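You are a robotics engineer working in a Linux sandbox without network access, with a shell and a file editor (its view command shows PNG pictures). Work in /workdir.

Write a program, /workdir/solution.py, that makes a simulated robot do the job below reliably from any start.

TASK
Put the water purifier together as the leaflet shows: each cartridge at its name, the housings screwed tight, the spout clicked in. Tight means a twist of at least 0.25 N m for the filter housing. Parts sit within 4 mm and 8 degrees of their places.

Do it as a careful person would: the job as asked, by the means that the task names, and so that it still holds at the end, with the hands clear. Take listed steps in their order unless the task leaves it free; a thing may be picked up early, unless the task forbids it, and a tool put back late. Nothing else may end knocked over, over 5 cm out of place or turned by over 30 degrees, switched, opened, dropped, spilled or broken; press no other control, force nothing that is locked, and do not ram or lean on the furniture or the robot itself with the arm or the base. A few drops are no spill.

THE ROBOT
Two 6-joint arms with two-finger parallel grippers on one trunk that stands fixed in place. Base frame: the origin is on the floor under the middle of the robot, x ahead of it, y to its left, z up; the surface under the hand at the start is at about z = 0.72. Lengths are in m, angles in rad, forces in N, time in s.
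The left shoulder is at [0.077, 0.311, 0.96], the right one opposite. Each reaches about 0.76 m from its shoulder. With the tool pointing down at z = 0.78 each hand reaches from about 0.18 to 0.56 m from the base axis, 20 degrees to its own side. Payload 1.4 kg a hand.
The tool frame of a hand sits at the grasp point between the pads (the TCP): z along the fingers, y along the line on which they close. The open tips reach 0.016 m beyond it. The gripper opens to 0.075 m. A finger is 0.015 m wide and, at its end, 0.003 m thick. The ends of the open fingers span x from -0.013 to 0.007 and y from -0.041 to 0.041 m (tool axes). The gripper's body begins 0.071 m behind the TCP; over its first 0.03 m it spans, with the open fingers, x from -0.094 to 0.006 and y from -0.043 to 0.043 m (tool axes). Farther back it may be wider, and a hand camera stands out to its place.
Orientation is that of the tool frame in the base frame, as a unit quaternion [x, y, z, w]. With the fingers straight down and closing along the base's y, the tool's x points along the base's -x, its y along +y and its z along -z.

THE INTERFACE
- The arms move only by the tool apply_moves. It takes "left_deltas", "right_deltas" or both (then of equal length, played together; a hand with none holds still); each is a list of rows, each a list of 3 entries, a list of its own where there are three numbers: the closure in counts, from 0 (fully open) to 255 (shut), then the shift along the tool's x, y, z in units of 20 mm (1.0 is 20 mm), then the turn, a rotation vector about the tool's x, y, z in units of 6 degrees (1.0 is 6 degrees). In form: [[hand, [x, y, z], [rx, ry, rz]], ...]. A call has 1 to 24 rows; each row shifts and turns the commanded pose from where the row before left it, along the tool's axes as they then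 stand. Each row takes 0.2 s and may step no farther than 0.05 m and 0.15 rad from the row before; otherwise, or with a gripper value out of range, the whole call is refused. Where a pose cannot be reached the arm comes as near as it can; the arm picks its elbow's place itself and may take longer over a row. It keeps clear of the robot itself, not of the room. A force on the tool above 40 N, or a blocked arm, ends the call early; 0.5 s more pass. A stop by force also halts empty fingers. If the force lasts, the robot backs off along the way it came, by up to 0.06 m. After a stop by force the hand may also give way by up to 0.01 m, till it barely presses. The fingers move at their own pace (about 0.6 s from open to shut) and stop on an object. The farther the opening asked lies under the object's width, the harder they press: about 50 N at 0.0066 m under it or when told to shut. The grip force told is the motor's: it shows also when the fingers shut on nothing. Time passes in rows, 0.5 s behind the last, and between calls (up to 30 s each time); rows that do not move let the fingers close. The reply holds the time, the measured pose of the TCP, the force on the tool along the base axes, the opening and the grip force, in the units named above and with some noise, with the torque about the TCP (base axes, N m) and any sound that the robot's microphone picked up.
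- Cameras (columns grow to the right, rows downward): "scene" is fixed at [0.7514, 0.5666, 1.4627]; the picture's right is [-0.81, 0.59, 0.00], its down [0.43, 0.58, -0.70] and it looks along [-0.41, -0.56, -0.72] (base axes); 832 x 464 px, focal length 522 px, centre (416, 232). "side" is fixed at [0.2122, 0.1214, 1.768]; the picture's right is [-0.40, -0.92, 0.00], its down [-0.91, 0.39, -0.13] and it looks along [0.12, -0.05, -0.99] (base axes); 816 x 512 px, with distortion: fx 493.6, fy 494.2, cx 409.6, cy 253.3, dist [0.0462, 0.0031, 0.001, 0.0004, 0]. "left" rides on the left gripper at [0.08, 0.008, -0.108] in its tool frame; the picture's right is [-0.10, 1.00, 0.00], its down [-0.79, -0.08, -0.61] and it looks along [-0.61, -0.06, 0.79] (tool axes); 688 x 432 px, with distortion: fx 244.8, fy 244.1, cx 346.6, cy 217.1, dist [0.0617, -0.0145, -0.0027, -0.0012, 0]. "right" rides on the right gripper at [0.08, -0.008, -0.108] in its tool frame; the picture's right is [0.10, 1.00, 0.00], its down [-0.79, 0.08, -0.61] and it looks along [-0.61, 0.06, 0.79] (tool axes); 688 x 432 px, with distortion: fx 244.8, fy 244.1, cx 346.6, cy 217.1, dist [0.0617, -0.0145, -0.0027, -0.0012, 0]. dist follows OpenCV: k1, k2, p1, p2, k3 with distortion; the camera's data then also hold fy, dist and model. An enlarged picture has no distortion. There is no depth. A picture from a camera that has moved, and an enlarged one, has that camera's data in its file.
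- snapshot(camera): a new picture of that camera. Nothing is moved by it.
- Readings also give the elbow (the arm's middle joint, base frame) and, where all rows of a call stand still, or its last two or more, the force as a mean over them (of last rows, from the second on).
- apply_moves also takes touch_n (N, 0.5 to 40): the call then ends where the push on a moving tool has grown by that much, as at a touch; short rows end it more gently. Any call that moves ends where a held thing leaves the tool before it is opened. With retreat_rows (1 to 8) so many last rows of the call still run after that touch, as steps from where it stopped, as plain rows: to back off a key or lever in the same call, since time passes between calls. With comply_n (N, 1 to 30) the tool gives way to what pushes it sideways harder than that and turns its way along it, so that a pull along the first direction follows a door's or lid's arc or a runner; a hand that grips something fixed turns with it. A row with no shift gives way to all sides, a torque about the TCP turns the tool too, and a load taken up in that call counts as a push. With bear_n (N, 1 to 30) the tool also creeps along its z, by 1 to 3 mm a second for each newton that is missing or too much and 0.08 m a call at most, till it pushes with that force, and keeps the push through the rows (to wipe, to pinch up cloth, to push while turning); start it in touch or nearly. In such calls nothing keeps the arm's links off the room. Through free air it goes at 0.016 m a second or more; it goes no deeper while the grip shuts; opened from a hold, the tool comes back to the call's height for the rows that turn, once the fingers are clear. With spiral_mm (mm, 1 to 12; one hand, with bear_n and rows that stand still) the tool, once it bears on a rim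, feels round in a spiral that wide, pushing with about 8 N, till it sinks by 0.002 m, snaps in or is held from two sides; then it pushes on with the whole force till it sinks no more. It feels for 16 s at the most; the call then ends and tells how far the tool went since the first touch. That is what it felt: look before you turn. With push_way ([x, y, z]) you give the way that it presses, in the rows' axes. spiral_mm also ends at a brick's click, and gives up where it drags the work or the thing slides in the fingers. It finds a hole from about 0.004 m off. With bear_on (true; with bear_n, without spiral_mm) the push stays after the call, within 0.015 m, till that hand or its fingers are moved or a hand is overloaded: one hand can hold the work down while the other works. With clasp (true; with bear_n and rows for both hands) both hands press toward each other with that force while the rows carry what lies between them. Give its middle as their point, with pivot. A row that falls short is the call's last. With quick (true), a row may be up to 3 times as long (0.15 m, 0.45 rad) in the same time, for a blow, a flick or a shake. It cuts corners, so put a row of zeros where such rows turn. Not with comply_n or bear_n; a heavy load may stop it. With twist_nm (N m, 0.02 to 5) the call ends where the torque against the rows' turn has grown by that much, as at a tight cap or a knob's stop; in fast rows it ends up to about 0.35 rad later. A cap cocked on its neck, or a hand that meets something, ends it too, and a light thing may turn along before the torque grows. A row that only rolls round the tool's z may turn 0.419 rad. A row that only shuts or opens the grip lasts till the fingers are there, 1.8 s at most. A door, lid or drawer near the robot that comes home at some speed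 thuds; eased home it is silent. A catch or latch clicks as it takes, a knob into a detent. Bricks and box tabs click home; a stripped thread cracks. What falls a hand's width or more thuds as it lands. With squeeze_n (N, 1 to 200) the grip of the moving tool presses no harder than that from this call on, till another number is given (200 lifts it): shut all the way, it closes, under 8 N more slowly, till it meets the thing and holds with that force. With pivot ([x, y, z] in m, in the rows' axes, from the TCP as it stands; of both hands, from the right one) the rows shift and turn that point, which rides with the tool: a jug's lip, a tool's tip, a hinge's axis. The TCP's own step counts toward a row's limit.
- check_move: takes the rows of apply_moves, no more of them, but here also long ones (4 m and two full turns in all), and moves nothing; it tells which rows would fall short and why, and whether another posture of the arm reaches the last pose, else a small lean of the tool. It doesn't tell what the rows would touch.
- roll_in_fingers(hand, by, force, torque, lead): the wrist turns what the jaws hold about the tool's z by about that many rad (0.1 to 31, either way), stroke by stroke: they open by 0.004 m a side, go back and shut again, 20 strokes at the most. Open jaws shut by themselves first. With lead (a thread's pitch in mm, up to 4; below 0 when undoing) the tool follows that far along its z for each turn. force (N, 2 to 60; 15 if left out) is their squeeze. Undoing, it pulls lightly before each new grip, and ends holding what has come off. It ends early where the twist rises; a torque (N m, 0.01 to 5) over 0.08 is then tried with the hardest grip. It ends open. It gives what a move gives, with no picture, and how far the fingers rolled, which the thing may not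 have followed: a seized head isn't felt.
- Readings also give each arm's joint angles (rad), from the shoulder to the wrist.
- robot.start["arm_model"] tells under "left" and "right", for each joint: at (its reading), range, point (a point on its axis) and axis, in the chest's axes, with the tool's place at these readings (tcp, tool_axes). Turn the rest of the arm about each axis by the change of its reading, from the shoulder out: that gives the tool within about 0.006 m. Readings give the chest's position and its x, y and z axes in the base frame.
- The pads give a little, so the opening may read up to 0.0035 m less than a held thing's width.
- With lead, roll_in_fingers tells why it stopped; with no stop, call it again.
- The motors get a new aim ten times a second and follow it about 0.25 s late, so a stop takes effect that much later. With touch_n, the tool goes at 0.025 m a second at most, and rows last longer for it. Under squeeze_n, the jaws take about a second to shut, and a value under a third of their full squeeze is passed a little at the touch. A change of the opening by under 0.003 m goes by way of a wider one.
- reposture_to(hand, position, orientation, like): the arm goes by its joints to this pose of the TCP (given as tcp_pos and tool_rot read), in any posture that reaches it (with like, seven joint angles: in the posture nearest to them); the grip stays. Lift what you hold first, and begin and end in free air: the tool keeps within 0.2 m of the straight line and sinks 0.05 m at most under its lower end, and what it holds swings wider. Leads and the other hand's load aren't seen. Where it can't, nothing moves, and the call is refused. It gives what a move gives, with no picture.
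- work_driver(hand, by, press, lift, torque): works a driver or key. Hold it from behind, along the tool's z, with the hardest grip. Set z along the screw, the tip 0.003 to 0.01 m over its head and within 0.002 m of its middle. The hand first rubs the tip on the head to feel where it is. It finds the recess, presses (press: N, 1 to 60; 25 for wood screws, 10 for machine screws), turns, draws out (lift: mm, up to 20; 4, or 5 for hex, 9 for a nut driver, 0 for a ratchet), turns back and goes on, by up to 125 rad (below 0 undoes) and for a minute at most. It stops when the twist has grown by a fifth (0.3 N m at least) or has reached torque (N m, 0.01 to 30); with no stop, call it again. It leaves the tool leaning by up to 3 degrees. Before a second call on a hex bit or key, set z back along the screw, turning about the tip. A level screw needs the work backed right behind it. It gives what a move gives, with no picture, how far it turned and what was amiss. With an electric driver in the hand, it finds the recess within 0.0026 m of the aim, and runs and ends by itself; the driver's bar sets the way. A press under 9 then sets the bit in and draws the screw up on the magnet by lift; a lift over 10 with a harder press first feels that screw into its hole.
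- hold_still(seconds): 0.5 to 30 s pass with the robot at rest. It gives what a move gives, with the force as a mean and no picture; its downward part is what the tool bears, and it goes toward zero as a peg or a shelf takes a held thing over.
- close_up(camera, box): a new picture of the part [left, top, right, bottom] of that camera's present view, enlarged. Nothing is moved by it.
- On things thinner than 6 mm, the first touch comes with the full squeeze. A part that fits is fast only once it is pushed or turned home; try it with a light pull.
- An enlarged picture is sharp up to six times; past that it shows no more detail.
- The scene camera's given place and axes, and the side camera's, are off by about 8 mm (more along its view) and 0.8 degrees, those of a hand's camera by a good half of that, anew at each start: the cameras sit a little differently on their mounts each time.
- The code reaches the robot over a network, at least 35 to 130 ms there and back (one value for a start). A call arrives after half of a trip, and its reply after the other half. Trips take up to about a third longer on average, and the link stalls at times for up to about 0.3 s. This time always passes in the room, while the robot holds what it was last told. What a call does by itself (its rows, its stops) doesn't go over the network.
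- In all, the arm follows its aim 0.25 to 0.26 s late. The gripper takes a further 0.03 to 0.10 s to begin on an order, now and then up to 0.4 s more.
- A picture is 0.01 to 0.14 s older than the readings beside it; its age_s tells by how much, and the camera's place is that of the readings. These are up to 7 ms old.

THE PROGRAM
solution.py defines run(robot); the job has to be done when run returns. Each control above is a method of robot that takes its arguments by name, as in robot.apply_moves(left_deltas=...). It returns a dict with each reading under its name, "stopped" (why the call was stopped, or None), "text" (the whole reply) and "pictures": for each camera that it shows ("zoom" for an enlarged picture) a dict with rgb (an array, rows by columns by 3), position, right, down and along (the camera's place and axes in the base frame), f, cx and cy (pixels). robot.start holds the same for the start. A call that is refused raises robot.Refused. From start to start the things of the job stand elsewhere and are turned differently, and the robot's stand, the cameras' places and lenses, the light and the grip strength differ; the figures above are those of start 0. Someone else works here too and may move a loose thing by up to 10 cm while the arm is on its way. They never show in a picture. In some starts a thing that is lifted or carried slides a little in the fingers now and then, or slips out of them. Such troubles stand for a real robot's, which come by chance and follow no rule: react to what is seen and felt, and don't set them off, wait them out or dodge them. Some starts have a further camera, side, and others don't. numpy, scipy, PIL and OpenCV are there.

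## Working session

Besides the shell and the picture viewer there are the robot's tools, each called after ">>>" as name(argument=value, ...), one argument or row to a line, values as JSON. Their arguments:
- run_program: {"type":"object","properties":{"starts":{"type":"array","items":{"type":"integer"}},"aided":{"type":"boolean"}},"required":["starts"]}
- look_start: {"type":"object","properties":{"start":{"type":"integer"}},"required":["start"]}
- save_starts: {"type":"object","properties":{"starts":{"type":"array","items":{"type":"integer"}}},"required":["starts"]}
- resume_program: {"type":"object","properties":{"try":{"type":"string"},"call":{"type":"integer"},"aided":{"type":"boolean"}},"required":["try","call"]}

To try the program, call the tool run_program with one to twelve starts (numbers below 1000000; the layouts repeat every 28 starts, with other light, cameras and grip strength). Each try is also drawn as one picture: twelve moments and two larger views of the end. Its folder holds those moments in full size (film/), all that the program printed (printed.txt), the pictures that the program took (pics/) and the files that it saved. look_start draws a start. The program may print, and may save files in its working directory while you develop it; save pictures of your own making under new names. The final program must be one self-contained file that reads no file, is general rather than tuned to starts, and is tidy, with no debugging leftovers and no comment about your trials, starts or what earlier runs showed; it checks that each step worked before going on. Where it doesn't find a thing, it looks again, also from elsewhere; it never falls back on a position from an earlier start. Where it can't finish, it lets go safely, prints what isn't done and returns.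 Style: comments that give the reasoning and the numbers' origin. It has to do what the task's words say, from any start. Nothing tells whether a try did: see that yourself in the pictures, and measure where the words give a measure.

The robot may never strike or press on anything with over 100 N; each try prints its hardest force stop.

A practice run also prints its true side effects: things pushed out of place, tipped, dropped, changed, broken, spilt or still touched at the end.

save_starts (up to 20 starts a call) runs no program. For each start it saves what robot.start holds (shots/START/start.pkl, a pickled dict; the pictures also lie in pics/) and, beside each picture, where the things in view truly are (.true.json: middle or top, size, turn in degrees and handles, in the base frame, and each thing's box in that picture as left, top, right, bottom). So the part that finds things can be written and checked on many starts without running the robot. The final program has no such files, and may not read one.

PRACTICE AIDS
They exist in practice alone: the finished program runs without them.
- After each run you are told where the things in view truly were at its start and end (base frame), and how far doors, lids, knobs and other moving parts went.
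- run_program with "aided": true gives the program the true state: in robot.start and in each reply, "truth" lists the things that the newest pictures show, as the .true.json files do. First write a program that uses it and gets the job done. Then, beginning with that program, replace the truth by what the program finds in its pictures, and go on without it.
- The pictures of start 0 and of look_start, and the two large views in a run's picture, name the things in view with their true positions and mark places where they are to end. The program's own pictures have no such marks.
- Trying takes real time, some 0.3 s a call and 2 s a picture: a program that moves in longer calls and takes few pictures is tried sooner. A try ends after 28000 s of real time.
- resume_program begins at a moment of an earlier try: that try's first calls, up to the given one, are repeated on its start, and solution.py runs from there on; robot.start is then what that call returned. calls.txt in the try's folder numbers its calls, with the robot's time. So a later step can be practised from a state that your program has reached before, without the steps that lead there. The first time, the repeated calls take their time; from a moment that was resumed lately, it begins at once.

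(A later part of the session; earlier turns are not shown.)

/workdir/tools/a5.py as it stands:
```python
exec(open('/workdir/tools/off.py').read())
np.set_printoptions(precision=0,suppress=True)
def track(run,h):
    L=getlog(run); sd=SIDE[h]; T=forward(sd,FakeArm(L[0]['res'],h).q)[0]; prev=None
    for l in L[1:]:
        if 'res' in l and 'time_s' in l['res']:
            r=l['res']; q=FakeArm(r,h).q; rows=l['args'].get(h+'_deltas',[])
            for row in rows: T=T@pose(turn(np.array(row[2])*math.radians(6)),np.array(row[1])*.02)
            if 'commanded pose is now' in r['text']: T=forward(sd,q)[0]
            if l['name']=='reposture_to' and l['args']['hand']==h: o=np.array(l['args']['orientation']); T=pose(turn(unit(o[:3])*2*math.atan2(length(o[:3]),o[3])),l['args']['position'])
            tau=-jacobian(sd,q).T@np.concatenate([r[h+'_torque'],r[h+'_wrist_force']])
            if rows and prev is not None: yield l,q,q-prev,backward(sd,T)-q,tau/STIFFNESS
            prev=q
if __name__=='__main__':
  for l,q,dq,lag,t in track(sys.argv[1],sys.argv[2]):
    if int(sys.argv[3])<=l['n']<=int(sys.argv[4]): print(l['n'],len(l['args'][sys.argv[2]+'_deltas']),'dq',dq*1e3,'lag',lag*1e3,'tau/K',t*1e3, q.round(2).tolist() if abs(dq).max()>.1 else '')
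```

```bash
cd /workdir; cat src/20_shapes.py
```

```text
# ---------------------------------------------------------------- shapes
# A shape lists the edges that an eye sees of it: points, tangents, outward normals, and the step
# in log RGB that is expected across the edge on the way out (zero: any step will do). Sizes were
# measured by fitting these models to enlarged pictures.

LIGHTER = unit([1, 1, 1])
ANY_STEP = np.zeros(3)


def circle(radius, height, spacing, centre=(0, 0)):
    count = int(np.clip(2 * math.pi * radius / spacing, 10, 72))
    angle = (np.arange(count) + 0.5) * 2 * math.pi / count
    out = np.stack([np.cos(angle), np.sin(angle), 0 * angle], 1)
    return np.array([*centre, height]) + radius * out, cross(Z, out), out


def line(start, end, normal, spacing):
    start, end = np.asarray(start, float), np.asarray(end, float)
    count = int(np.clip(length(end - start) / spacing, 1, 40))
    points = start + np.outer((np.arange(count) + 0.5) / count, end - start)
    return points, np.tile(unit(end - start), (count, 1)), np.tile(normal, (count, 1))


def joined(parts):
    """parts: (points, tangents, normals), colour step, and which of the points count."""
    rows = [np.hstack([*edge, np.tile(step, (len(edge[0]), 1))])[keep] for edge, step, keep in parts]
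    return np.split(np.vstack(rows), 4, axis=1)


ALL = slice(None)


def pierces(eye, points, solids, near, far, bore=0.0):
    """Whether the sight lines meet a tube (radius, bottom, top) on the z axis, between the shares
    near and far of the way to the points."""
    ray = points - eye
    rise = np.where(np.abs(ray[:, 2]) < 1e-9, 1e-9, ray[:, 2])
    closest = -(ray[:, :2] @ eye[:2]) / ((ray[:, :2] ** 2).sum(1) + 1e-12)

    def off_axis(share):
        return np.hypot(*(eye[:2] + share[:, None] * ray[:, :2]).T)

    hit = np.zeros(len(points), bool)
    for radius, bottom, top in solids:
        a, b = (bottom - eye[2]) / rise, (top - eye[2]) / rise
        first, last = np.maximum(np.minimum(a, b), near), np.minimum(np.maximum(a, b), far)
        meets = (first < last) & (off_axis(np.clip(closest, first, last)) < radius)
        hit |= meets & (np.maximum(off_axis(first), off_axis(last)) > bore) if bore else meets
    return hit


def flanks(eye, radius, bottom, top, spacing):
    """The two straight lines in the outline of a cylinder."""
    away = math.hypot(eye[0], eye[1])
    outs = [about_z(heading(eye) + way * math.acos(radius / away))[:, 0] for way in (-1, 1) if away > radius]
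    return [line(out * radius + Z * bottom, out * radius + Z * top, out, spacing) for out in outs]


def rim(eye, spacing, radius, height, chamfer, up, outward=1):
    """A cylinder's rim, and the part of it over which the sight line grazes."""
    points, tangents, out = circle(radius, height, spacing)
    out = out * outward
    sideways, endways = ((eye - points) * out).sum(1), (eye[2] - height) * up
    normals = unit(out * abs(endways) + Z * up * np.abs(sideways)[:, None])
    steep = (np.abs(sideways) < abs(endways))[:, None]
    return (points - chamfer * np.where(steep, Z * up, out), tangents, normals), sideways * endways < 0


def block(frame, half_x, half_y, bottom, top, radius=0.0):
    """An obstacle: a prism on the frame's z axis over an oblong that is widened by the radius."""
    return frame, (half_x, half_y, bottom, top, radius)


class Lathe:
    """A stack of cylinders (radius, bottom, top) with chamfered rims; z = 0 is its foot.

    outline is the colour step across its outline; marks are circles (radius, height) drawn on it.
    plain is the share of its edge points at which a good fit finds an edge.
    """

    bore, plain = 0.0, 0.85

    def __init__(self, solids, chamfers, outline, marks=()):
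        self.solids, self.chamfers, self.outline, self.marks = solids, chamfers, outline, marks
        self.radius, self.height = max(solid[0] for solid in solids), solids[-1][2]
        self.middle, self.reach = Z * self.height / 2, math.hypot(self.radius, self.height / 2)

    def blocks(self, at):
        return [block(at, 0, 0, bottom, top, radius) for radius, bottom, top in self.solids]

    def distance(self, eye):
        return length(eye - self.middle)

    def screens(self, at):
        """What hides other things in a picture."""
        return [(at, self.solids, self.bore)]

    def balls(self):
        inset = min(0.6 * self.radius, self.height / 2)
        heights = np.linspace(inset, self.height - inset, math.ceil(self.height / self.radius))
        return np.array([[0, 0, z, self.radius] for z in heights])

    def stance(self, tilt, yaw, floor):
        """Its pose at rest on a floor, with the axis tilted towards the heading yaw and the middle over the origin."""
        rot = about_z(yaw) @ about_y(tilt)
        lowest = min(z * math.cos(tilt) - radius * math.sin(tilt) for radius, *ends in self.solids for z in ends)
        return pose(rot, Z * (floor - lowest) - rot @ self.middle * [1, 1, 0])

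    def probes(self):
        """Points well inside it, and points just outside."""
        inside, outside = [], [[-0.012 * Z, (self.height + 0.012) * Z]]
        for z in np.linspace(0.005, self.height - 0.005, 4):
            radius = next(radius for radius, bottom, top in self.solids if z <= top)
            inside.append(circle(0.6 * radius, z, 1)[0][::3])
            outside.append(circle(radius + 0.011, z, 1)[0][::2])
        return np.vstack(inside), np.vstack(outside)

    def edges(self, eye, spacing):
        parts = []
        for (radius, bottom, top), chamfer in zip(self.solids, self.chamfers):
            found = [rim(eye, spacing, radius, height, chamfer, up) for height, up in ((bottom, -1), (top, 1))
                     if (radius, height) not in self.marks]
            if top - bottom > 0.005:
                found += [(edge, True) for edge in flanks(eye, radius, bottom + 0.001, top - 0.001, spacing)]
            for edge, grazed in found:
                clear = ~pierces(eye, edge[0] + 0.0012 * edge[2], self.solids, 0, 9)
                parts.append((edge, self.outline, grazed & clear))
        for radius, height in self.marks:
            edge = circle(radius, height, spacing)
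            off = 0.0003 * edge[2] + Z * 0.0003 * np.sign(height - self.middle[2])
            parts.append((edge, ANY_STEP, ~pierces(eye, edge[0] + off, self.solids, 0, 1)))
        return joined(parts)


class Hoop(Lathe):
    """A seal ring: its bore is part of its outline."""

    def __init__(self, bore, *arguments):
        super().__init__(*arguments)
        self.bore = bore

    def balls(self):
        return np.column_stack([circle(self.bore - 0.003, self.height / 2, 1)[0], [0.008] * 10])

    def probes(self):
        return (circle((self.bore + self.radius) / 2, self.height / 2, 0.01)[0],
                np.vstack([circle(radius, self.height / 2, 1)[0] for radius in (0.012, 0.04)]))

    def edges(self, eye, spacing):
        rims = [rim(eye, spacing, radius, height, self.chamfers[0], up, outward)
                for radius, outward in ((self.radius, 1), (self.bore, -1))
                for height, up in ((0, -1), (self.height, 1))]
        return joined([(edge, self.outline, grazed) for edge, grazed in rims])


class Spout(Lathe):
    """Stem and sleeve on the z axis, and a tube that arches over towards -y. Only its edges
    between the heights low and high are fitted."""

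    tube, arch, shank, tail, plain = 0.004, 0.028, 0.169, 0.012, 0.75

    def __init__(self, low=-1.0, high=1.0):
        super().__init__([(0.005, 0, 0.018), (0.009, 0.018, 0.048)], [0.0005, 0.001], ANY_STEP)
        self.height, self.middle, self.reach = self.shank + self.arch + self.tube, Z * 0.12, 0.12
        self.low, self.high = low, high

    def blocks(self, at):
        return super().blocks(at) + [
            block(at, 0, 0, 0, self.shank, self.tube),
            block(at @ pose(at=-Y * self.arch), 0, self.arch, self.shank - self.tail, self.height, self.tube)]

    def balls(self):
        points = np.vstack([np.outer(np.arange(0.005, 0.05, 0.012), Z), next(self.centre_line(0.012))])
        return np.column_stack([points, [self.radius] * len(points)])

    def probes(self):
        shank = np.outer(np.arange(0.03, self.shank, 0.012), Z)
        return shank, np.vstack([circle(0.016, z, 1)[0][::2] for z in shank[::2, 2]])

    def centre_line(self, spacing):
        """Points and tangents of the tube."""
        angle = np.arange(0, math.pi, max(spacing, 0.002) / self.arch)
        out = np.stack([0 * angle, np.cos(angle), np.sin(angle)], 1)
        top, end = Z * self.shank, Z * self.shank - Y * 2 * self.arch
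        pieces = [line(Z * (self.solids[-1][2] + 0.004), top, X, spacing)[:2],
                  (top + self.arch * (out - Y), cross(X, out)), line(end, end - Z * self.tail, X, spacing)[:2]]
        return map(np.vstack, zip(*pieces))

    def edges(self, eye, spacing):
        points, tangents = self.centre_line(spacing)
        sight = eye - points
        out = unit(cross(tangents, sight))
        # Where the tube runs along the line of sight it has no clear outline.
        across = np.abs((unit(sight) * tangents).sum(1)) < 0.97
        tube = joined([((points + way * self.tube * out, tangents, way * out), ANY_STEP, across) for way in (-1, 1)])
        columns = [np.vstack(pair) for pair in zip(super().edges(eye, spacing), tube)]
        return [column[(columns[0][:, 2] > self.low) & (columns[0][:, 2] < self.high)] for column in columns]


class StoredSpout(Spout):
    """The spout as it comes: its stem in a square block, sagging towards the arch."""

    half_width, deep, sag = 0.02, 0.019, 0.023

    def __init__(self):
        super().__init__(low=0.02)

    def stance(self, tilt, yaw, floor):
        return upright(0, 0, TABLE + 0.013, yaw) @ pose(about_x(self.sag))

    def blocks(self, at):
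        return super().blocks(at) + [block(at, self.half_width, self.half_width, -0.005, self.deep)]

    def edges(self, eye, spacing):
        sides = []
        for rot in about_x(-self.sag) @ about_z(np.arange(4) * math.pi / 2):
            ends = [rot @ [self.half_width, way * 0.9 * self.half_width, self.deep] for way in (-1, 1)]
            edge = line(*ends, rot[:, 0], spacing * 0.6)
            sides.append((edge, ANY_STEP, ~pierces(eye, edge[0], self.solids + [(self.tube, 0, self.shank)], 0, 1)))
        return [np.vstack(pair) for pair in zip(super().edges(eye, spacing), joined(sides))]


class Base:
    """Origin in the middle of the footprint, x towards the spout's socket, the labels at -y."""

    half_length, half_width, corner, bevel, top = 0.1397, 0.0547, 0.0186, 0.0029, 0.03
    necks = [(-0.098, 0.008), (-0.014, 0.008), (0.07, 0.008)]
    neck_radius, neck_bore, neck_chamfer, neck_top, neck_floor = 0.02352, 0.01935, 0.001, 0.044, 0.0311
    peg_radius, peg_top = 0.005, 0.05
    socket, socket_radius, socket_bore, socket_top = (0.1219, 0.032), 0.0095, 0.00607, 0.0499
    squares, square_half = [(-0.04495, -0.03995), (0.03905, -0.03995)], (0.0052, 0.00683)
    middle, reach, plain = Z * top, 0.15, 0.85
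    to_wood = unit([0.5, -0.1, -0.85])

    def distance(self, eye):
        return 1.4 * abs(eye[2] - self.top)

    def screens(self, at):
        posts = [(centre, self.neck_radius, self.neck_top) for centre in self.necks]
        posts.append((self.socket, self.socket_radius, self.socket_top))
        return [(at @ upright(*centre, 0), [(radius, self.top, top)], 0) for centre, radius, top in posts]

    def blocks(self, at):
        slab = block(at, self.half_length - self.corner, self.half_width - self.corner, 0, self.top, self.corner)
        return [slab] + [block(where, 0, 0, low, high, radius) for where, [(radius, low, high)], _ in self.screens(at)]

    def neck_edges(self, eye, spacing):
        """Edges of a neck at the origin. Its chamfer and inner parts count only in a close view."""
        close = spacing < 0.0012
        lighter = ANY_STEP if close else LIGHTER
        points, tangents, out = circle(self.neck_bore + self.neck_chamfer, self.neck_top, spacing)
        slope = self.neck_chamfer * (out + Z)
        shown = (unit(eye - points) * (Z - out)).sum(1) * self.neck_chamfer / spacing
        wide = shown > 0.6
        parts = [(circle(self.neck_radius, self.neck_top, spacing), -lighter, ALL),
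                 ((points - slope * ((shown > 0) & ~wide)[:, None] / 2, tangents, out), lighter, ALL),
                 ((points - slope, tangents, out), ANY_STEP, wide)]
        if close:
            wall, peg = [(self.neck_radius, 0, self.neck_top)], [(self.peg_radius + 0.0005, 0, self.peg_top)]
            floor = circle(self.neck_bore, self.neck_floor, spacing)
            parts.append((floor, ANY_STEP, ~pierces(eye, floor[0] - 0.0005 * floor[2], wall, 0, 1, self.neck_bore)
                          & ~pierces(eye, floor[0], peg, 0, 1)))
            parts += [(edge, ANY_STEP, ~pierces(eye, edge[0], wall, 0, 1, self.neck_bore))
                      for edge in flanks(eye, self.peg_radius, self.neck_floor + 0.003, self.peg_top - 0.003, spacing)]
            parts += [(edge, ANY_STEP, ALL)
                      for edge in flanks(eye, self.neck_radius, self.top + 0.003, self.neck_top - 0.001, spacing)]
        return parts

    def edges(self, eye, spacing):
        parts = []
        for centre in np.column_stack([self.necks, np.zeros(3)]):
            for (points, *ways), step, keep in self.neck_edges(eye - centre, spacing):
                parts.append(((points + centre, *ways), step, keep))
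        for radius in (self.socket_radius, self.socket_bore):
            parts.append((circle(radius, self.socket_top, spacing / 2, self.socket), ANY_STEP, ALL))
        for (x, y), way in itertools.product(self.squares, (-1, 1)):
            middle, wide, deep = np.array([x, y, self.top]), X * self.square_half[0], Y * self.square_half[1]
            for out, along in ((wide * way, deep * 0.8), (deep * way, wide * 0.8)):
                parts.append((line(middle + out - along, middle + out + along, unit(out), spacing / 2), LIGHTER, ALL))
        # The far sides of the top show against the table; the near ones fade into the wall.
        long, wide = self.half_length - self.corner, self.half_width - self.corner
        points, tangents, out = circle(self.corner, 0, spacing)
        border = [(points + np.sign(out) * [long, wide, 0], tangents, out)]
        for way in (-1, 1):
            border.append(line([-long, way * self.half_width, 0], [long, way * self.half_width, 0], way * Y, spacing))
            border.append(line([way * self.half_length, -wide, 0], [way * self.half_length, wide, 0], way * X, spacing))
        for points, tangents, out in border:
            core = points - out * self.bevel + Z * (self.top - self.bevel)
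            sideways, above = ((eye - core) * out).sum(1), eye[2] - self.top
            normals = unit(out * above - Z * sideways[:, None])
            parts.append(((core + self.bevel * normals, tangents, normals), self.to_wood, sideways < 0))
        return joined(parts)


class Leaflet:
    """An A3 sheet that leans back on a stand; origin in the middle of its lower edge, y to the back."""

    sheet, radius = pose(about_x(-0.468)), 0.2

    def blocks(self, at):
        return [block(at @ self.sheet @ pose(at=Y * 0.04), 0.21, 0.04, -0.02, 0.302, 0.004)]

    def probes(self):
        """The drawings of its two rows of panels; its blank lower strip and the table beside it."""
        drawings = [[x + dx, 0, z] for x in (-0.152, -0.051, 0.051, 0.152) for dx in (-0.025, 0, 0.025)
                    for z in (0.055, 0.08, 0.19)]
        blank = [[x, 0, z] for x in (-0.235, 0.235) for z in (0.03, 0.055, 0.08)] + [
            [x, 0, z] for x in (-0.03, 0.07, 0.13, 0.17) for z in (0.022, 0.115)]
        return carry(self.sheet, drawings), np.vstack([carry(self.sheet, blank), line([-0.2, -0.02, 0], [0.2, -0.02, 0], Z, 0.04)[0]])


class Fingers:
    """Both fingers in the tool frame; y counts outwards from a finger's pad."""

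    outer = np.array([[0.006, 0.002, 0.0145], [0.006, 0.007, -0.0123], [0.0061, 0.0224, -0.0488]])
    inner = np.array([[-0.0023, -0.0002, 0.0156], [-0.0122, -0.0004, 0.0069], [-0.0428, 0.0013, -0.0287]])
    end = np.array([[0.005, 0.0003, 0.0154], [0.005, 0.0013, 0.0154]])
    root = np.array([[0.006, 0.0245, -0.062], [0.006, 0.0245, -0.072], [-0.03, 0.024, -0.08], [-0.08, 0.002, -0.062]])
    middle = np.zeros(3)

    def __init__(self, opening):
        self.opening = opening

    def distance(self, eye):
        return length(eye)

    def placed(self, points, way):
        return (points + Y * self.opening / 2) * [1, way, 1]

    def edges(self, eye, spacing):
        parts = []
        for way in (-1, 1):
            for points, normal in ((self.outer, Y * way), (self.inner, -X - Y * way), (self.end, Z)):
                points = self.placed(points, way)
                for start, end in zip(points, points[1:]):
                    dense = spacing if normal is not Z else 0.0003
                    parts.append((line(start, end, unit(normal), dense), LIGHTER, ALL))
        return joined(parts)

    def outlines(self):
        """Polygons that cover the hand as its camera sees it."""
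        polygon = np.vstack([self.end, self.outer, self.root, self.inner[::-1]])
        body = np.array([[0.006, -0.05, -0.058], [0.006, 0.05, -0.058], [0.006, 0.05, -0.13], [0.006, -0.05, -0.13]])
        return [self.placed(polygon, -1), self.placed(polygon, 1), body]


BASE, LEAFLET = Base(), Leaflet()
RING = Hoop(0.02415, [(0.0277, 0, 0.005)], [0.00075], unit([-1, 1, 0]))
PLUG = Lathe([(0.005, 0, 0.011), (0.014, 0.011, 0.0142), (0.00735, 0.0142, 0.0274)], [0.0007, 0.0003, 0.0013], unit([-1, -1, 2]))
HOUSING = Lathe([(0.027, 0, 0.0154), (0.0258, 0.0154, 0.1159), (0.0255, 0.1159, 0.1283), (0.0223, 0.1283, 0.132)],
                [0.0002, 0, 0, 0], unit([1, 0, -1]),
                [(0.027, 0.0154), (0.0255, 0.1159), (0.0255, 0.1283), (0.0223, 0.132)])
SPOUT, STORED_SPOUT, SPOUT_FOOT = Spout(), StoredSpout(), Spout(high=0.11)


def cartridge(outline, cap=0.01794, body=0.0174, deep=0.0059, bore=0.0064):
    """Its end caps are glossy and mirror the room, so no colour step is expected at their rims."""
    marks = [(cap, 0), (cap, deep), (cap, 0.1 - deep), (cap, 0.1), (bore, 0), (bore, 0.1)]
    return Lathe([(cap, 0, deep), (body, deep, 0.1 - deep), (cap, 0.1 - deep, 0.1)], [0] * 3, outline, marks)


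CARTRIDGES = {"sediment": cartridge(ANY_STEP), "carbon": cartridge(LIGHTER),
              "mineral": cartridge(unit([1, -1, 0]))}
```

```bash
cd /workdir; cat src/30_view.py; cat tools/mock.py; cat tools/off.py
```

```text
# ---------------------------------------------------------------- fitting shapes to pictures

# In log RGB an edge's step does not depend on the brightness or the colour of the light.
LOG = np.log(np.arange(256, dtype=np.float32) + 12)


def sample(image, pixels):
    """Bilinear samples at an (n, m, 2) array of pixels."""
    pixels = np.asarray(pixels, np.float32)
    return cv2.remap(image, pixels[..., 0], pixels[..., 1], cv2.INTER_LINEAR, borderMode=cv2.BORDER_REPLICATE)


def expected_part(changes, steps):
    """The part of each change in colour that goes the expected way, or its size if any way will do."""
    ones = np.ones(3, np.float32)
    return np.where(steps.any(-1), (changes * np.float32(steps)) @ ones, np.sqrt((changes * changes) @ ones))


class Sighting:
    """A shape's pose in a camera frame, and how firmly the edges hold it there.

    For another pose, root @ difference(other, pose) + offset is the misfit in standard deviations.
    support is the share of the shape's visible edge points that found an edge; count their number.
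    """

    def __init__(self, found, root, offset, support, count):
        self.pose, self.root, self.offset, self.support, self.count = found, root, offset, support, count

    def misfit(self, other):
        return self.root @ difference(other, self.pose) + self.offset


class View:
    """One picture of a hand camera."""

    def __init__(self, arm, picture):
        self.arm, self.q, self.opening = arm, arm.q, arm.opening
        rough = np.array([picture["right"], picture["down"], picture["along"]]).T
        left, _, right = np.linalg.svd(rough)
        self.mount = inverse(forward(arm.side, self.q)[0]) @ pose(left @ right, picture["position"])
        self.f, self.centre = picture["f"], np.array([picture["cx"], picture["cy"]]) - 0.5
        self.rgb = np.ascontiguousarray(picture["rgb"], np.uint8)
        self.size = np.array(self.rgb.shape[1::-1])
        self.hidden, self.classes, self.edges, self.sightings, self.play = None, None, {}, [], np.zeros(6)

    def forget(self):
        """Free the picture; the sightings stay."""
        self.rgb = self.hidden = self.classes = self.edges = None

    def pixels(self, points):
        return self.centre + self.f * points[..., :2] / np.maximum(points[..., 2:], 1e-3)

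    def blurred(self, width, rows=ALL, columns=ALL):
        return cv2.GaussianBlur(cv2.LUT(self.rgb[rows, columns], LOG), (0, 0), width)

    def probe(self, spots, width):
        """Log colours at an (n, m, 2) array of pixels, blurring only the part of the picture they span."""
        flat = spots.reshape(-1, 2)
        low = np.clip(flat.min(0) - 3 * width - 1, 0, self.size - 2).astype(int)
        high = np.clip(flat.max(0) + 3 * width + 2, low + 2, self.size).astype(int)
        return sample(self.blurred(max(width, 0.7), slice(low[1], high[1]), slice(low[0], high[0])), spots - low)

    def hide_hand(self, tool, margin):
        """Mask the gripper, given the tool's pose in the camera frame and a margin in m."""
        mask = np.zeros(self.rgb.shape[:2], np.uint8)
        for polygon in Fingers(self.opening).outlines():
            corners = np.clip(self.pixels(carry(tool, polygon)), -9000, 9000).round().astype(np.int32)
            cv2.fillPoly(mask, [corners], 1)
            cv2.polylines(mask, [corners], True, 1, int(2 * margin * self.f / length(tool[:3, 3])) + 3)
        self.hidden = mask > 0

    def shows(self, pixels, masked=True):
        inside = ((pixels > 3) & (pixels < self.size - 4)).all(-1)
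        if not masked:
            return inside
        at = np.clip(pixels.round(), 0, self.size - 1).astype(int)
        return inside & ~self.hidden[at[..., 1], at[..., 0]]

    def outline(self, shape, at, blockers, thin=1):
        """The shape's visible edge points: own coordinates, pixels, picture normals, colour steps."""
        eye = inverse(at)[:3, 3]
        # An outline hardly changes while the eye moves by a fiftieth of its distance.
        if shape not in self.edges or length(eye - self.edges[shape][0]) > 0.02 * shape.distance(eye):
            self.edges[shape] = eye, shape.edges(eye, 4 * shape.distance(eye) / self.f)
        own, tangents, normals, steps = (column[::thin] for column in self.edges[shape][1])
        points = carry(at, own)
        pixels = self.pixels(points)
        along = unit(self.pixels(points + 1e-4 * tangents @ at[:3, :3].T) - pixels)
        out = self.pixels(points + 1e-4 * normals @ at[:3, :3].T) - pixels
        across = np.stack([along[:, 1], -along[:, 0]], 1)
        across *= np.where((across * out).sum(1) < 0, -1, 1)[:, None]
        keep = self.shows(pixels, not isinstance(shape, Fingers)) & (points[:, 2] > 0.02)
        for where, solids, bore in blockers:
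            back, margin = inverse(where), 0.0003 if bore else 0.0012
            keep &= ~pierces(back[:3, 3], carry(back, points), [(r + margin, a, b) for r, a, b in solids], 0, 0.99,
                             max(bore - margin, 0))
        return own[keep], pixels[keep], across[keep], steps[keep]

    def profiles(self, pixels, across, steps, reach, pitch, blur):
        """Offsets along the normals, the slope of the expected kind there, and where it peaks."""
        offsets = np.arange(-reach - pitch, reach + 1.01 * pitch, pitch)
        along = np.stack([-across[:, 1], across[:, 0]], 1)[:, None]
        spots = pixels[:, None] + offsets[:, None] * across[:, None]
        profile = sum(np.split(self.probe(np.vstack([spots + k * along for k in (-1.2, 0, 1.2)]), blur), 3)) / 3
        slope = (profile[:, 2:] - profile[:, :-2]) / (2 * pitch)
        score = expected_part(slope, steps[:, None])
        peak = np.zeros(score.shape, bool)
        # Grain alone gives slopes of up to about 0.01 a pixel.
        peak[:, 1:-1] = (score[:, 1:-1] >= score[:, 2:]) & (score[:, 1:-1] > np.maximum(score[:, :-2], 0.012))
        return offsets[1:-1], score, peak

    def find_edges(self, pixels, across, steps, reach):
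        """Offset along each normal to the best edge of the expected kind, and whether there is one."""
        pitch = max(0.5, reach / 10)
        offsets, score, peak = self.profiles(pixels, across, steps, reach, pitch, reach / 7)
        merit = peak * np.sqrt(np.clip(score, 0, 0.25)) * np.exp(-(offsets / reach) ** 2)
        best, row = np.clip(merit.argmax(1), 1, len(offsets) - 2), np.arange(len(pixels))
        before, top, after = score[row, best - 1], score[row, best], score[row, best + 1]
        vertex = np.clip(0.5 * (before - after) / np.minimum(before - 2 * top + after, -1e-9), -1, 1)
        return offsets[best] + pitch * vertex, merit.max(1) > 0

    def vote(self, shape, at, reach, blockers=()):
        """Shift the shape by up to reach (m), also in depth, to where most of its points have an edge.

        Faint edges count like strong ones, which tells the right one among close parallel edges.
        """
        own, pixels, across, steps = self.outline(shape, at, blockers)
        if len(own) < 8:
            return at
        points = carry(at, own)
        middle = points.mean(0)
        wide = reach * self.f / middle[2]
        ticks = np.linspace(-reach, reach, 1 + 2 * min(10, math.ceil(wide / 1.3)))
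        grid = np.stack(np.meshgrid(ticks, ticks, np.linspace(-reach, reach, 5)), -1).reshape(-1, 3)
        shifts = grid[np.hypot(grid[:, 0], grid[:, 1]) <= reach] @ np.array([X, Y, unit(middle)])
        offsets, score, peak = self.profiles(pixels, across, steps, wide + 4, 0.5, 0.7)
        votes = cv2.GaussianBlur(peak * np.minimum(score / 0.04, 1), (9, 1), 2.0)
        index = np.clip((shifts @ self.pull(points, across).T - offsets[0]) * 2 + 0.5, 0, len(offsets) - 1)
        scores = votes[np.arange(len(own)), index.astype(int)].sum(1) * (1 - 0.1 * (shifts ** 2).sum(1) / reach ** 2)
        return shifted(at, shifts[scores.argmax()])

    def pull(self, points, across):
        """Pixels that edge points go along their normals for each metre that they are shifted."""
        return np.column_stack([across, -(across * points[:, :2]).sum(1) / points[:, 2]]) * self.f / points[:, 2:]

    def slide(self, shape, at, reach, blockers=(), steps_out=8):
        """Shift the shape across the picture, by up to reach (m), to where its edges fit best.

        Returns the pose and a score between -1 and 1.
        """
        _, pixels, across, steps = self.outline(shape, at, blockers, 2)
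        if len(pixels) < 8:
            return at, 0.0
        depth = carry(at, shape.middle)[2]
        pitch = max(1.0, reach * self.f / depth / steps_out)
        ticks = np.arange(-steps_out, steps_out + 1) * pitch
        shifts = np.stack(np.meshgrid(ticks, ticks), -1).reshape(-1, 2)
        shifts = shifts[np.hypot(*shifts.T) <= reach * self.f / depth + 1]
        spots, gap = np.float32(pixels + shifts[:, None]), np.float32(across * max(1.2, pitch))
        rise = np.subtract(*np.split(self.probe(np.vstack([spots + gap, spots - gap]), 0.7 * pitch), 2))
        scores = np.clip(expected_part(rise, steps) / 0.15, -1, 1).mean(1)
        best = scores.argmax()
        return shifted(at, np.append(shifts[best] * depth / self.f, 0)), float(scores[best])

    def fit(self, shape, guess, spread, blockers=(), reaches=(4, 3, 2, 2)):
        """Fit the shape's pose in the camera frame. spread: 6 x 6 covariance of the guess."""
        at, prior = guess, np.zeros((7, 7))
        # A seventh unknown is how far blur and sharpening push all edges outwards (pixels).
        prior[:6, :6], prior[6, 6], swell = np.linalg.inv(spread), 1 / 0.3 ** 2, 0.0
        for reach in reaches:
            own, pixels, across, steps = self.outline(shape, at, blockers)
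            if len(own) < 8:
                return None
            offsets, found = self.find_edges(pixels, across, steps, reach)
            targets = pixels + offsets[:, None] * across
            # Neighbouring edge points err alike, so many of them tell little more than 25 do.
            noise = 0.35 * math.sqrt(max(1.0, found.sum() / 25))
            for width in (reach / 2, reach / 4, reach / 4):
                points = carry(at, own)
                errors = ((self.pixels(points) - targets) * across).sum(1) + swell
                pull = self.pull(points, across)
                effect = np.column_stack([cross(points - at[:3, 3], pull), pull, np.ones(len(own))])
                weighted = effect * (found / (1 + (errors / width) ** 2) / noise ** 2)[:, None]
                information, slope = weighted.T @ effect, weighted.T @ errors
                step = -np.linalg.solve(information + prior, slope + prior @ np.append(difference(at, guess), swell))
                at, swell, slope = nudged(at, step[:6]), swell + step[6], slope + information @ step
        link = information[:6, 6] / (information[6, 6] + prior[6, 6])
        slope = slope[:6] - link * (slope[6] + prior[6, 6] * swell)
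        values, vectors = np.linalg.eigh(information[:6, :6] - np.outer(link, information[6, :6]))
        roots = np.sqrt(np.maximum(values, 1e-3))
        good = found & (np.abs(errors) < np.maximum(1.0, 0.00022 * self.f / points[:, 2]))
        return Sighting(at, roots[:, None] * vectors.T, vectors.T @ slope / roots, good.mean(), int(good.sum()))


exec(open('/workdir/tools/lay.py').read())
import traceback
VERB='-v' in sys.argv
_n=note
LOGS=[]
def note(*a,**k):
    t=' '.join(map(_fmt,a)); LOGS.append(t)
    if VERB: print(t)
class MLink(Link):
    def __init__(s):
        st=dict(pickle.load(open('/workdir/shots/0/start.pkl','rb'))); super().__init__(types.SimpleNamespace(start=st,log=[])); s.rows=0; s.calls=0; s.turned=0; s.pics=0; s.J=None; s.low=(1,'')
    def put(s,arm,q):
        s.readings[arm.name+'_joint angles']=np.insert(q,2,0); s.readings[arm.name+'_tcp_pos']=forward(arm.side,q)[0][:3,3]
    def play(s,aims,**o):
        n=max(map(len,aims.values())); s.rows+=n; s.calls+=1+(n-1)//24; s.readings['time_s']=s.rows*.2+s.calls*.7+s.pics*.5
        for arm,own in aims.items():
            q=q0=arm.q; arm.rows(own)
            for a in own:
                lag=FRICTION_LAG*(1.5 if o.get('quick') else 1); q=np.clip(q,a-lag,a+lag)
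            arm.aim=own[-1]; s.put(arm,q)
            if 'twist_nm' in o: s.turned-=difference(forward(arm.side,q)[0],forward(arm.side,q0)[0])[2]
            s.readings[arm.name+'_torque']=[0,0,.6 if s.turned>19 and arm.closure==255 else .1]
            s.readings[arm.name+'_opening']=s.width-.001 if arm.closure==255 else .075*(1-arm.closure/255)
            s.heard+='snap'
class V:
    def forget(s): pass
class MJob(Job):
    def survey(s):
        for a in s.arms: s.link.put(a,s.chart.joints(a.side,lookout(a.side,*PARKED))); a.aim=a.q
    def picture(s,arm,points=None): s.link.pics+=1; return V()
    def look(s,arm,points,things): s.link.pics+=1; return things
    def observe_held(s,v,p): return True
    def find_base(s,v): return True
    def inspect(s,arm,part): s.link.pics+=1; return True
    def close_on(s,arm,part,sq): s.link.width=part.grip.width; super().close_on(arm,part,sq)
    def find_at(s,part,seat,arm=None): s.link.pics+=1; part.mark=resting(part.shape,s.base.mark.pose@seat,.001)
    def tighten(s,seat): s.link.turned=0; super().tighten(seat)
for s in [int(a) for a in sys.argv[1:] if a[0]!='-'] or LAYS:
    L=MLink(); J=load(s,MJob,L); t0=time.process_time(); LOGS.clear()
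    try: J.work()
    except Exception: traceback.print_exc()
    print(s,'cpu %.0f time %.0f rows %d calls %d pics %d'%(time.process_time()-t0,L.readings['time_s'],L.rows,L.calls,L.pics),flush=True)
    if not VERB:
        for t in LOGS:
            if t.startswith(('ORBIT','SWIVEL')): print('   ',t)
import sys,glob,pickle,os,numpy as np,cv2,types,importlib.util
sys.path.insert(0,'/workdir/tools')
from mos import mosaic
from truth import things
_src=''.join(open(f).read() for f in sorted(glob.glob('/workdir/src/*.py')))+open('/workdir/tools/harness.py').read()
_f='/workdir/view/sol_%s.py'%os.path.basename(sys.argv[0]).replace('.py','').replace('-','x'); open(_f,'w').write(_src); exec(compile(_src,_f,'exec'),globals())
def getlog(run): return pickle.load(open(f'/workdir/runs/{run}/log.pkl','rb'))
def state_at(run,n):
    return next(l['res'] for l in getlog(run)[n::-1] if l and 'time_s' in l.get('res',{}))
def offline(run,name):
    r=types.SimpleNamespace(start=None,log=[]); J=restore(f'/workdir/runs/{run}/ck_{name}.pkl',r)
    n=int([l for l in open(f'/workdir/runs/{run}/notes.txt') if 'CHECKPOINT '+name+' ' in l][0].split()[0]); J.link.readings=state_at(run,n); return J
def zooms(run):
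    "call number -> picture dict"
    L=getlog(run); E=[l for l in L if l and l['name']=='close_up' and 'res' in l]
    fs=sorted(glob.glob(f'/workdir/runs/{run}/pics/*_zoom.png'),key=lambda f:int(f.split('/')[-1].split('_')[0]))[-len(E):]
    return {e['n']:(e,f) for e,f in zip(E,fs)}
class FakeArm:
    def __init__(s,st,h): s.side=SIDE[h]; s.name=h; s.link=s; s.readings=st
    reading=Arm.reading; q=Arm.q; opening=Arm.opening
def oldview(run,n,J=None,_c={}):
    if run not in _c: _c[run]=zooms(run),getlog(run)
    e,f=_c[run][0][n]; c=dict(e['res']['pictures']['zoom']); c['rgb']=cv2.imread(f)[...,::-1].copy()
    st=next(l['res'] for l in _c[run][1][n::-1] if l and 'time_s' in l.get('res',{}))
    v=View(FakeArm(st,e['args']['camera']),c); v.hide_hand(inverse(J.chart.on_hand(v) if J else v.mount),.0015 if J else .007); return v
def draw(v,items,sc=1):
    im=cv2.resize(v.rgb[...,::-1].copy(),None,fx=sc,fy=sc,interpolation=cv2.INTER_CUBIC).copy()
    for shape,at,*bl in items:
        own,px,ac,st=v.outline(shape,at,bl[0] if bl else ())
        if len(px)==0: continue
        off,ok=v.find_edges(px,ac,st,2); ok&=abs(off)<1.2
        for p,k in zip((px+.5)*sc-.5,ok): cv2.circle(im,tuple((p*8).round().astype(int).tolist()),8,(0,255,0) if k else (255,0,255),-1,cv2.LINE_AA,3)
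    return im
def crop(v,items,at,r,size=400):
    u=v.pixels(at); k=r*v.f/at[2]; sc=int(np.clip(round(size/2/k),1,6)); im=draw(v,items,sc)
    return cv2.resize(cv2.getRectSubPix(im,(int(2*k*sc),)*2,tuple(map(float,(u+.5)*sc))),(size,size),interpolation=cv2.INTER_AREA)
```

```bash
cd /workdir; cp -r src src_bak_026; cat src/84_survey.py; grep -n "def \|^class " src/40_map.py src/50_find.py; ls tools; grep -l "grav" tools/a*.py
```

```text
# ---------------------------------------------------------------- surveying the table

TOUR = np.array([(50, 0.33, -45), (0, 0.22, 0), (-5, 0.4, -65), (-40, 0.27, 0), (-35, 0.42, 70)])
LOOKOUTS = list(itertools.product(range(-60, 61, 15), (0.2, 0.27, 0.34, 0.41), range(-80, 81, 20)))


class Survey(Hands):
    """Finds the base and the parts by looking from above with both hands."""

    def tour(self):
        """Pictures from six lookouts of each hand; every tour takes somewhat different ones."""
        stops = list(TOUR + np.array([8, -0.015, 12]) * (0, 1, -1)[self.tours % 3])
        views = []
        # The hands go opposite ways round, so that they never meet in the middle.
        for pair in zip(stops + [PARKED], stops[::-1] + [PARKED]):
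            aims = {}
            for arm, stop in zip(self.arms, pair):
                # At the outset a hand may be low, with nothing known of what stands near it.
                path = [] if self.tours or views else [arm.q - [0, 0.17, 0, -0.1, 0, 0]]
                arm.ask_opening(FULL_OPENING)
                aims[arm] = arm.lead(path + [backward(arm.side, lookout(arm.side, *stop))], 0.04)
            self.link.play({arm: own + own[-1:] * 2 for arm, own in aims.items()})
            views += [self.picture(arm) for arm in self.arms]
        self.tours += 1
        return views

    def peer(self, points, earlier=()):
        """An enlarged picture of some points, from the lookout that is nearest and most unlike the earlier views."""
        middle = points.mean(0)
        sights = [unit(middle - self.chart.camera(view)[:3, 3]) for view in earlier]
        choices = []
        for arm in self.arms:
            lens, tools = self.lenses[arm], np.array([lookout(arm.side, *stop) for stop in LOOKOUTS])
            cameras = tools @ self.chart.on_hand(lens)
            local = carry(inverse(cameras), points)
            # The fingers fill the lower half of the picture.
            outside = np.maximum(abs(lens.pixels(local) / lens.size - [0.5, 0.26]) - [0.33, 0.2], 0).sum(2).mean(1)
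            sight = middle - cameras[:, :3, 3]
            unlike = np.min([np.full(len(tools), 0.7)] + [np.linalg.norm(unit(sight) - old, axis=1) for old in sights], 0)
            costs = np.linalg.norm(sight, axis=1) - 0.3 * unlike + 3 * outside
            costs[leeway(self.chart.joints(arm.side, tools)) < 0.1] = np.inf
            choices.append((costs.min(), arm, tools[costs.argmin()]))
        _, arm, tool = min(choices, key=lambda choice: choice[0])
        self.make_room(arm)
        self.travel(arm, tool)
        return self.picture(arm, widened(points, 0.03))

    def find_fingers(self, views):
        """The fingers show where each camera sits on its hand; in the mean of a tour only they are sharp."""
        for arm in self.arms:
            own = [view for view in views if view.arm is arm]
            mean, shape = copy.copy(own[0]), Fingers(own[0].opening)
            mean.rgb = np.uint8(np.exp(sum(LOG[view.rgb] for view in own) / len(own)) - 11.5)
            sighting = mean.fit(shape, mean.slide(shape, inverse(mean.mount), 0.012, (), 14)[0], spread_of(0.005, 0.008))
            if sighting is None:
                raise Trouble("a hand camera does not show its fingers")
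            self.chart.fingers[arm.side] = (own[0], sighting)
            for view in own:
                view.hide_hand(sighting.pose, 0.0015)

    def find_base(self, views):
        """Look for the base where it was, and else everywhere. Returns whether it was seen."""
        fitted = [part for part in self.parts if part.seat is not None]
        seen = self.base.mark and sum(self.observe(view, self.base) for view in views) > len(views) // 4
        if not seen:
            found = [(view, search_base(view, self.chart.camera(view), fitted)) for view in views]
            found = [(view, sighting, self.chart.camera(view) @ sighting.pose) for view, sighting in found if sighting]
            if not found:
                return False
            # A view of one end alone can get the base the wrong way round; the fullest one decides.
            best = max(found, key=lambda one: one[1].count)[2]
            self.base.mark = resting(BASE, best, 1)
            for view, sighting, at in found:
                if at[:3, 0] @ best[:3, 0] > 0.9 and length((at - best)[:3, 3]) < 0.12:
                    self.chart.add(view, self.base.mark, sighting)
        self.chart.solve(3)
        return True

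    def plainest(self, views, part, at, most):
        """The views that show a part at this pose largest, with a weight and the screens of each."""
        found = []
        for view in views:
            local = inverse(self.chart.camera(view)) @ at
            points = carry(local, part.shape.balls()[:, :3])
            found.append((view.shows(view.pixels(points)).mean() ** 2 * view.f / max(points[:, 2].mean(), 0.05), view, local))
        found.sort(key=lambda one: -one[0])
        return [(weight, view, self.screens(view, part, local)) for weight, view, local in found[:most] if weight > 300]

    def agreement(self, shown, part, at):
        """How well the part's outline meets edges in these views, from -1 to 1."""
        scores = [weight * view.slide(part.shape, inverse(self.chart.camera(view)) @ at, 0.012, screens)[1]
                  for weight, view, screens in shown]
        return sum(scores) / (sum(weight for weight, *_ in shown) + 200)

    def vacant(self, part, at):
        balls = moved_balls(at, part.shape.balls())
        blocks = self.fixtures + [one for other, where in self.known(part) for one in other.shape.blocks(where)]
        return gaps(balls[:, :3], balls[:, 3], blocks).min() > -0.012

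    def examine(self, views, part, poses):
        """Of these poses, the one that the views bear out best: the share of its outline that was
        found, a landmark for it, and the sightings."""
        shown = self.plainest(views, part, poses[0], 5)
        # A fit finds few of the chrome arch's edges, so the rough agreement tells the spout's heading better.
        tried, most = [], 1 if part is self.spout else 4
        unlike = 0.1 if part.shape is RING else 0.5
        for at in sorted(poses, key=lambda at: -self.agreement(shown[:5 - most // 2], part, at) - stands(at)):
            if len(tried) < most and all(length(difference(at, mark.pose)[:3]) > unlike for _, mark, _ in tried):
                mark = resting(part.shape, at, 0.006)
                fits = [(weight, view, self.sight_mark(view, part, mark)) for weight, view, _ in shown]
                share = sum(weight * fit.support for weight, _, fit in fits if fit) / (sum(one[0] for one in shown) + 1)
                tried.append((share, mark, [(view, fit) for _, view, fit in fits if fit]))
        note("examine", part.name, [(one[0], len(one[2]), round(math.degrees(math.acos(min(1, one[1].pose[2, 2])))), round(math.degrees(heading(one[1].pose[:3, 0])))) for one in tried], len(shown), carry(poses[0], part.shape.middle), poses[0][:3, 2])
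        # Most parts stand, so it takes clear evidence to believe that one has tipped over.
        return max(tried, key=lambda one: one[0] + 0.08 * stands(one[1].pose))

    def confirm(self, views, part, places):
        """Check a place by its edges, with closer looks while there is doubt."""
        at, close = places[0][1], []
        poses = part.rivals(at)
        poses += [other for _, other in places[1:4] if length((other - at)[:3, 3]) < 0.1 and abs(other[2, 2] - at[2, 2]) > 0.5]
        while True:
            share, mark, fits = self.examine(views + close, part, poses)
            # From afar other things pass for the chrome spout, and a standing plug for a tipped one.
            tricky = part is self.spout or part.shape is PLUG and not stands(mark.pose)
            enough = len(close) == 2 or len(fits) > 2 - len(close) and (close or not tricky)
            if enough and share > (0.75, part.shape.plain - 0.1, 0.5)[len(close)]:
                part.mark = mark
                for view, fit in fits:
                    self.chart.add(view, mark, fit)
                return
            if len(close) == 2 or close and not any(view in close for view, _ in fits) and share < 0.3:
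                return
            points = np.vstack([corners(part.shape, rival) for rival in part.rivals(mark.pose)[::4]])
            close.append(self.peer(points, close + [view for view, _ in fits[:2]]))

    def locate(self, views, votes, alike):
        """Find parts of one kind: colour says where they may be, edges confirm it."""
        kind = alike[0]
        places = [(score, at) for score, at in votes.candidates(kind.shape, kind.colour, kind.stances(24), 40)
                  if score > 0.25 and self.vacant(kind, at)]
        places = [(score + self.agreement(self.plainest(views, kind, at, 3), kind, at), at)
                  for score, at in places if score > 0.6 * places[0][0]]
        places.sort(key=lambda place: -place[0])
        for _ in range(len(alike) + 3):
            part = next((part for part in alike if not part.mark), None)
            places = [place for place in places if part and place[0] > 0.6 and self.vacant(part, place[1])]
            if not places:
                break
            note("candidate", part.name, [place[0] for place in places[:4]])
            self.confirm(views, part, places)
            places = places[1:]
        self.chart.solve(2)

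    def missing(self):
        return [part for part in self.parts if self.where(part) is None]

    def take_stock(self, views):
        """Find the leaflet, the parts that are missing and the bare table in these views."""
        # Each kind that is found improves the calibration for the fainter ones after it.
        for colours in (("red", "green", "black", "blue"), ("yellow", "white", "chrome")):
            votes = Votes(views, [self.chart.camera(view) for view in views])
            facing = [upright(0, 0, TABLE, yaw) for yaw in np.radians(np.arange(-120, -59, 3))]
            [(score, at)] = votes.candidates(LEAFLET, "ink", facing, 1)
            note("leaflet", score, at[:3, 3], heading(at[:3, 0]))
            self.fixtures = LEAFLET.blocks(at) if score > 0.5 else self.fixtures
            for colour in colours:
                alike = [part for part in self.missing() if part.colour == colour]
                if alike:
                    self.locate(views, votes, alike)
        self.bare = votes.bare_table()

    def survey(self):
        """Find the base and all that lies about; with something missing, look again from elsewhere."""
        views = []
        for attempt in range(3):
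            for arm in self.arms:
                if self.tours:
                    self.park(arm)
            fresh = self.tour()
            views += fresh
            if not self.chart.fingers:
                self.find_fingers(fresh)
            if not attempt:
                for part in self.parts:
                    part.mark = None
            if self.find_base(fresh):
                self.take_stock(views)
                if not self.missing():
                    break
        for view in views:
            view.forget()
        if not self.base.mark:
            raise Trouble("the base is not to be seen")
src/40_map.py:14:def gravity_torque(side, q):
src/40_map.py:23:def lever_effect(lever):
src/40_map.py:30:def both(rot):
src/40_map.py:34:class Landmark:
src/40_map.py:37:    def __init__(self, guess, spread):
src/40_map.py:42:class Map:
src/40_map.py:45:    def __init__(self):
src/40_map.py:51:    def mount(self, side):
src/40_map.py:55:    def true_joints(self, side, q, play):
src/40_map.py:59:    def tool(self, side, q, play=None):
src/40_map.py:64:    def joints(self, side, tool):
src/40_map.py:70:    def on_hand(self, view):
src/40_map.py:74:    def camera(self, view):
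src/40_map.py:79:    def camera_effect(self, view, play):
src/40_map.py:91:    def expect(self, view, at, spread):
src/40_map.py:100:    def add(self, view, landmark, sighting):
src/40_map.py:105:    def equations(self, view, columns, width):
src/40_map.py:121:    def solve(self, rounds=1):
src/50_find.py:3:def spread_of(turns, shifts):
src/50_find.py:7:class Grid:
src/50_find.py:10:    def __init__(self, pitch):
src/50_find.py:14:    def warp(self, view, camera, image, height):
src/50_find.py:20:    def box(self, half_length, half_width, yaw, reach):
src/50_find.py:26:    def peaks(self, scores, count, apart):
src/50_find.py:37:def wood_colour(view, camera):
src/50_find.py:49:def search_base(view, camera, fitted=()):
src/50_find.py:52:    def screens(at):
src/50_find.py:81:def soft(value, start, end):
src/50_find.py:85:def colour_classes(view, camera):
src/50_find.py:88:    def halved(image):
src/50_find.py:117:class Votes:
src/50_find.py:121:    def __init__(self, views, cameras):
src/50_find.py:128:    def total(self, colour, height):
src/50_find.py:137:    def level(self, colour, height):
src/50_find.py:147:    def mean(self, colour, points):
src/50_find.py:156:    def candidates(self, shape, colour, stances, count):
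src/50_find.py:164:    def bare_table(self):
a1.py
a2.py
a3.py
a4.py
a5.py
a6.py
a7.py
a8.py
a9.py
basefit.py
cols.py
data.py
dev.py
efit.py
fing.py
g1.py
g2.py
g3.py
g4.py
geo.py
harness.py
kin0.py
lay.py
maps.py
mk.sh
mkcal.py
mock.py
mos.py
nt.sh
off.py
replay.py
stiff.py
sv.py
t_base.py
truth.py
turns.py
tools/a6.py
tools/a7.py
```

```bash
cd /workdir; sed -n 1,104p src/40_map.py; cat tools/a7.py; sed -n 1,6p src/50_find.py
```

```text
# ---------------------------------------------------------------- self-calibration
# The hands truly lie some degrees from where the motors say. That is explained to about 0.7 mm by
# these unknowns of each arm, which are fitted together with the poses of all that is seen.

OFFSETS, SAG, MOUNT, CAMERA = slice(0, 6), slice(6, 12), slice(12, 18), slice(18, 24)
ERROR_SPREAD = np.array([0.04] * 6                              # zero points of the joints
                        + [1e-6, 0.003, 0.003, 0.01, 0.01, 1e-6]  # sag of the gears, rad per N m
                        + [0.01] * 3 + [0.007] * 3               # pose of the shoulder
                        + [0.006] * 3 + [0.005] * 3)             # pose of the camera on the hand
# What is left differs from picture to picture: play in the joints (rad).
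PLAY = np.array([0.0015, 0.0015, 0.0015, 0.002, 0.002, 0.002])


def gravity_torque(side, q):
    """From rough link masses (kg); the fitted sag makes up for their error."""
    tool, origins, axes = forward(side, q)
    centres = np.concatenate([(origins[..., 1:5, :] + origins[..., 2:6, :]) / 2, carry(tool, [[-0.04, 0, -0.11]])], -2)
    masses = np.array([1.2, 1.0, 0.45, 0.4, 0.6]) * (np.arange(1, 6) >= np.arange(6)[:, None])
    levers = masses @ centres - masses.sum(1)[:, None] * origins
    return (cross(levers, -9.81 * Z) * axes).sum(-1)


def lever_effect(lever):
    """How a step about one point (turn, shift) shows as a step about a point that far from it."""
    effect = np.eye(6)
    effect[3:, :3] = cross(lever, np.eye(3))
    return effect


def both(rot):
    return np.kron(np.eye(2), rot)


class Landmark:
    """A thing for as long as it stays put. spread: of its first guess, turn and shift in the room."""

    def __init__(self, guess, spread):
        self.pose, self.guess, self.root = guess, guess, np.linalg.cholesky(np.linalg.inv(spread)).T
        self.spread = spread


class Map:
    """Errors of the arms and poses of the things, by least squares over all sightings."""

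    def __init__(self):
        self.errors = {side: np.zeros(24) for side in SIDE.values()}
        self.spread = {side: np.diag(ERROR_SPREAD ** 2) for side in SIDE.values()}
        self.play = {side: np.zeros(6) for side in SIDE.values()}
        self.views, self.fingers, self.cameras = [], {}, {}

    def mount(self, side):
        step = self.errors[side][MOUNT]
        return nudged(pose(at=shoulder(side)), step) @ pose(at=-shoulder(side))

    def true_joints(self, side, q, play):
        errors = self.errors[side]
        return q + errors[OFFSETS] + errors[SAG] * gravity_torque(side, q) + play

    def tool(self, side, q, play=None):
        """True pose of the tool at these readings; the newest picture tells the joints' play."""
        play = self.play[side] if play is None else play
        return self.mount(side) @ forward(side, self.true_joints(side, q, play))[0]

    def joints(self, side, tool):
        """The readings at which the tool truly has this pose."""
        true = backward(side, inverse(self.mount(side)) @ tool)
        rough = true - self.errors[side][OFFSETS]
        return rough + true - self.true_joints(side, rough, self.play[side])

    def on_hand(self, view):
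        """Pose of the view's camera in the tool frame."""
        return nudged(view.mount, self.errors[view.arm.side][CAMERA])

    def camera(self, view):
        if view not in self.cameras:
            self.cameras[view] = self.tool(view.arm.side, view.q, view.play) @ self.on_hand(view)
        return self.cameras[view]

    def camera_effect(self, view, play):
        """The camera's pose, and its step (about its own place) for each error and for play."""
        side = view.arm.side
        mount, on_hand = self.mount(side), self.on_hand(view)
        true = self.true_joints(side, view.q, play)
        tool = forward(side, true)[0]
        camera = mount @ tool @ on_hand
        joints = both(mount[:3, :3]) @ jacobian(side, true, (tool @ on_hand)[:3, 3])
        effect = np.hstack([joints, joints * gravity_torque(side, view.q),
                            lever_effect(camera[:3, 3] - carry(mount, shoulder(side))), both((mount @ tool)[:3, :3])])
        return camera, effect, joints * PLAY

    def expect(self, view, at, spread):
        """Pose and covariance in the view's camera frame of what has this pose in the room."""
        camera, effect, play = self.camera_effect(view, view.play)
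        own = play @ play.T
        if not view.sightings:
            own = own + effect @ self.spread[view.arm.side] @ effect.T
        lever, into = lever_effect(at[:3, 3] - camera[:3, 3]), both(camera[:3, :3].T)
        return inverse(camera) @ at, into @ (lever @ own @ lever.T + spread) @ into.T

    def add(self, view, landmark, sighting):
        if view not in self.views:
            self.views.append(view)
        view.sightings.append((landmark, sighting))

__name__='x'; exec(open('/workdir/tools/a5.py').read())
np.set_printoptions(precision=1)
for run in sys.argv[1:]:
  L=getlog(run)
  for i,l in enumerate(L):
    if l['name']=='reposture_to': print('repo',l['n'],round(l['res']['time_s']-state_at(run,i-1)['time_s'],1),round(l['wall'],1),end='; ')
  print()
  for h in SIDE:
    R=[];sd=SIDE[h]
    for l,q,dq,lag,t in track(run,h):
        rows=l['args'][h+'_deltas']
        if len(l['args'])>1 or len(rows)<6 or abs(np.array(rows[-1][1])).max()>1e-6 or l['res']['stopped']: continue
        Ji=np.linalg.inv(jacobian(sd,q,np.array([.35,.1*sd,.85]))); g=abs(gravity_torque(sd,q))
        for j in range(6):
            if abs(dq[j])>.03 : R.append((l['n'],j,np.sign(dq[j]),lag[j],g[j],Ji[j]))
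    ns=np.array([r[0] for r in R]); k=max(1,len(R)//70); edges=np.quantile(ns,np.linspace(0,1,k+1)); w=np.clip(np.searchsorted(edges,ns)-1,0,k-1)
    A=np.zeros((len(R),8+6*k)); b=np.array([r[3] for r in R])
    for i,(n,j,s,lag,g,Ji) in enumerate(R):
        A[i,j]=s; A[i,6]=s*(g-7)*(j==1); A[i,7]=s*(g-4)*(j==2); A[i,8+6*w[i]:14+6*w[i]]=Ji
    W=np.ones(len(b))
    for it in range(6):
        x=np.linalg.solve(A.T*W@A+np.diag([1e-3]*8+[.3,.3,.3,1,1,1]*k),A.T*W@b); r=A@x-b; W=1/(1+(r/.006)**2)
    print(run,h,'lag',x[:8]*1e3,'res %.1f'%(np.median(abs(r))*1e3))
    for i in range(k): print('    ',int(edges[i]),int(edges[i+1]),x[8+6*i:14+6*i]*1e3)
# ---------------------------------------------------------------- finding things

def spread_of(turns, shifts):
    return np.diag(np.concatenate([np.ones(3) * turns, np.ones(3) * shifts]) ** 2)
```

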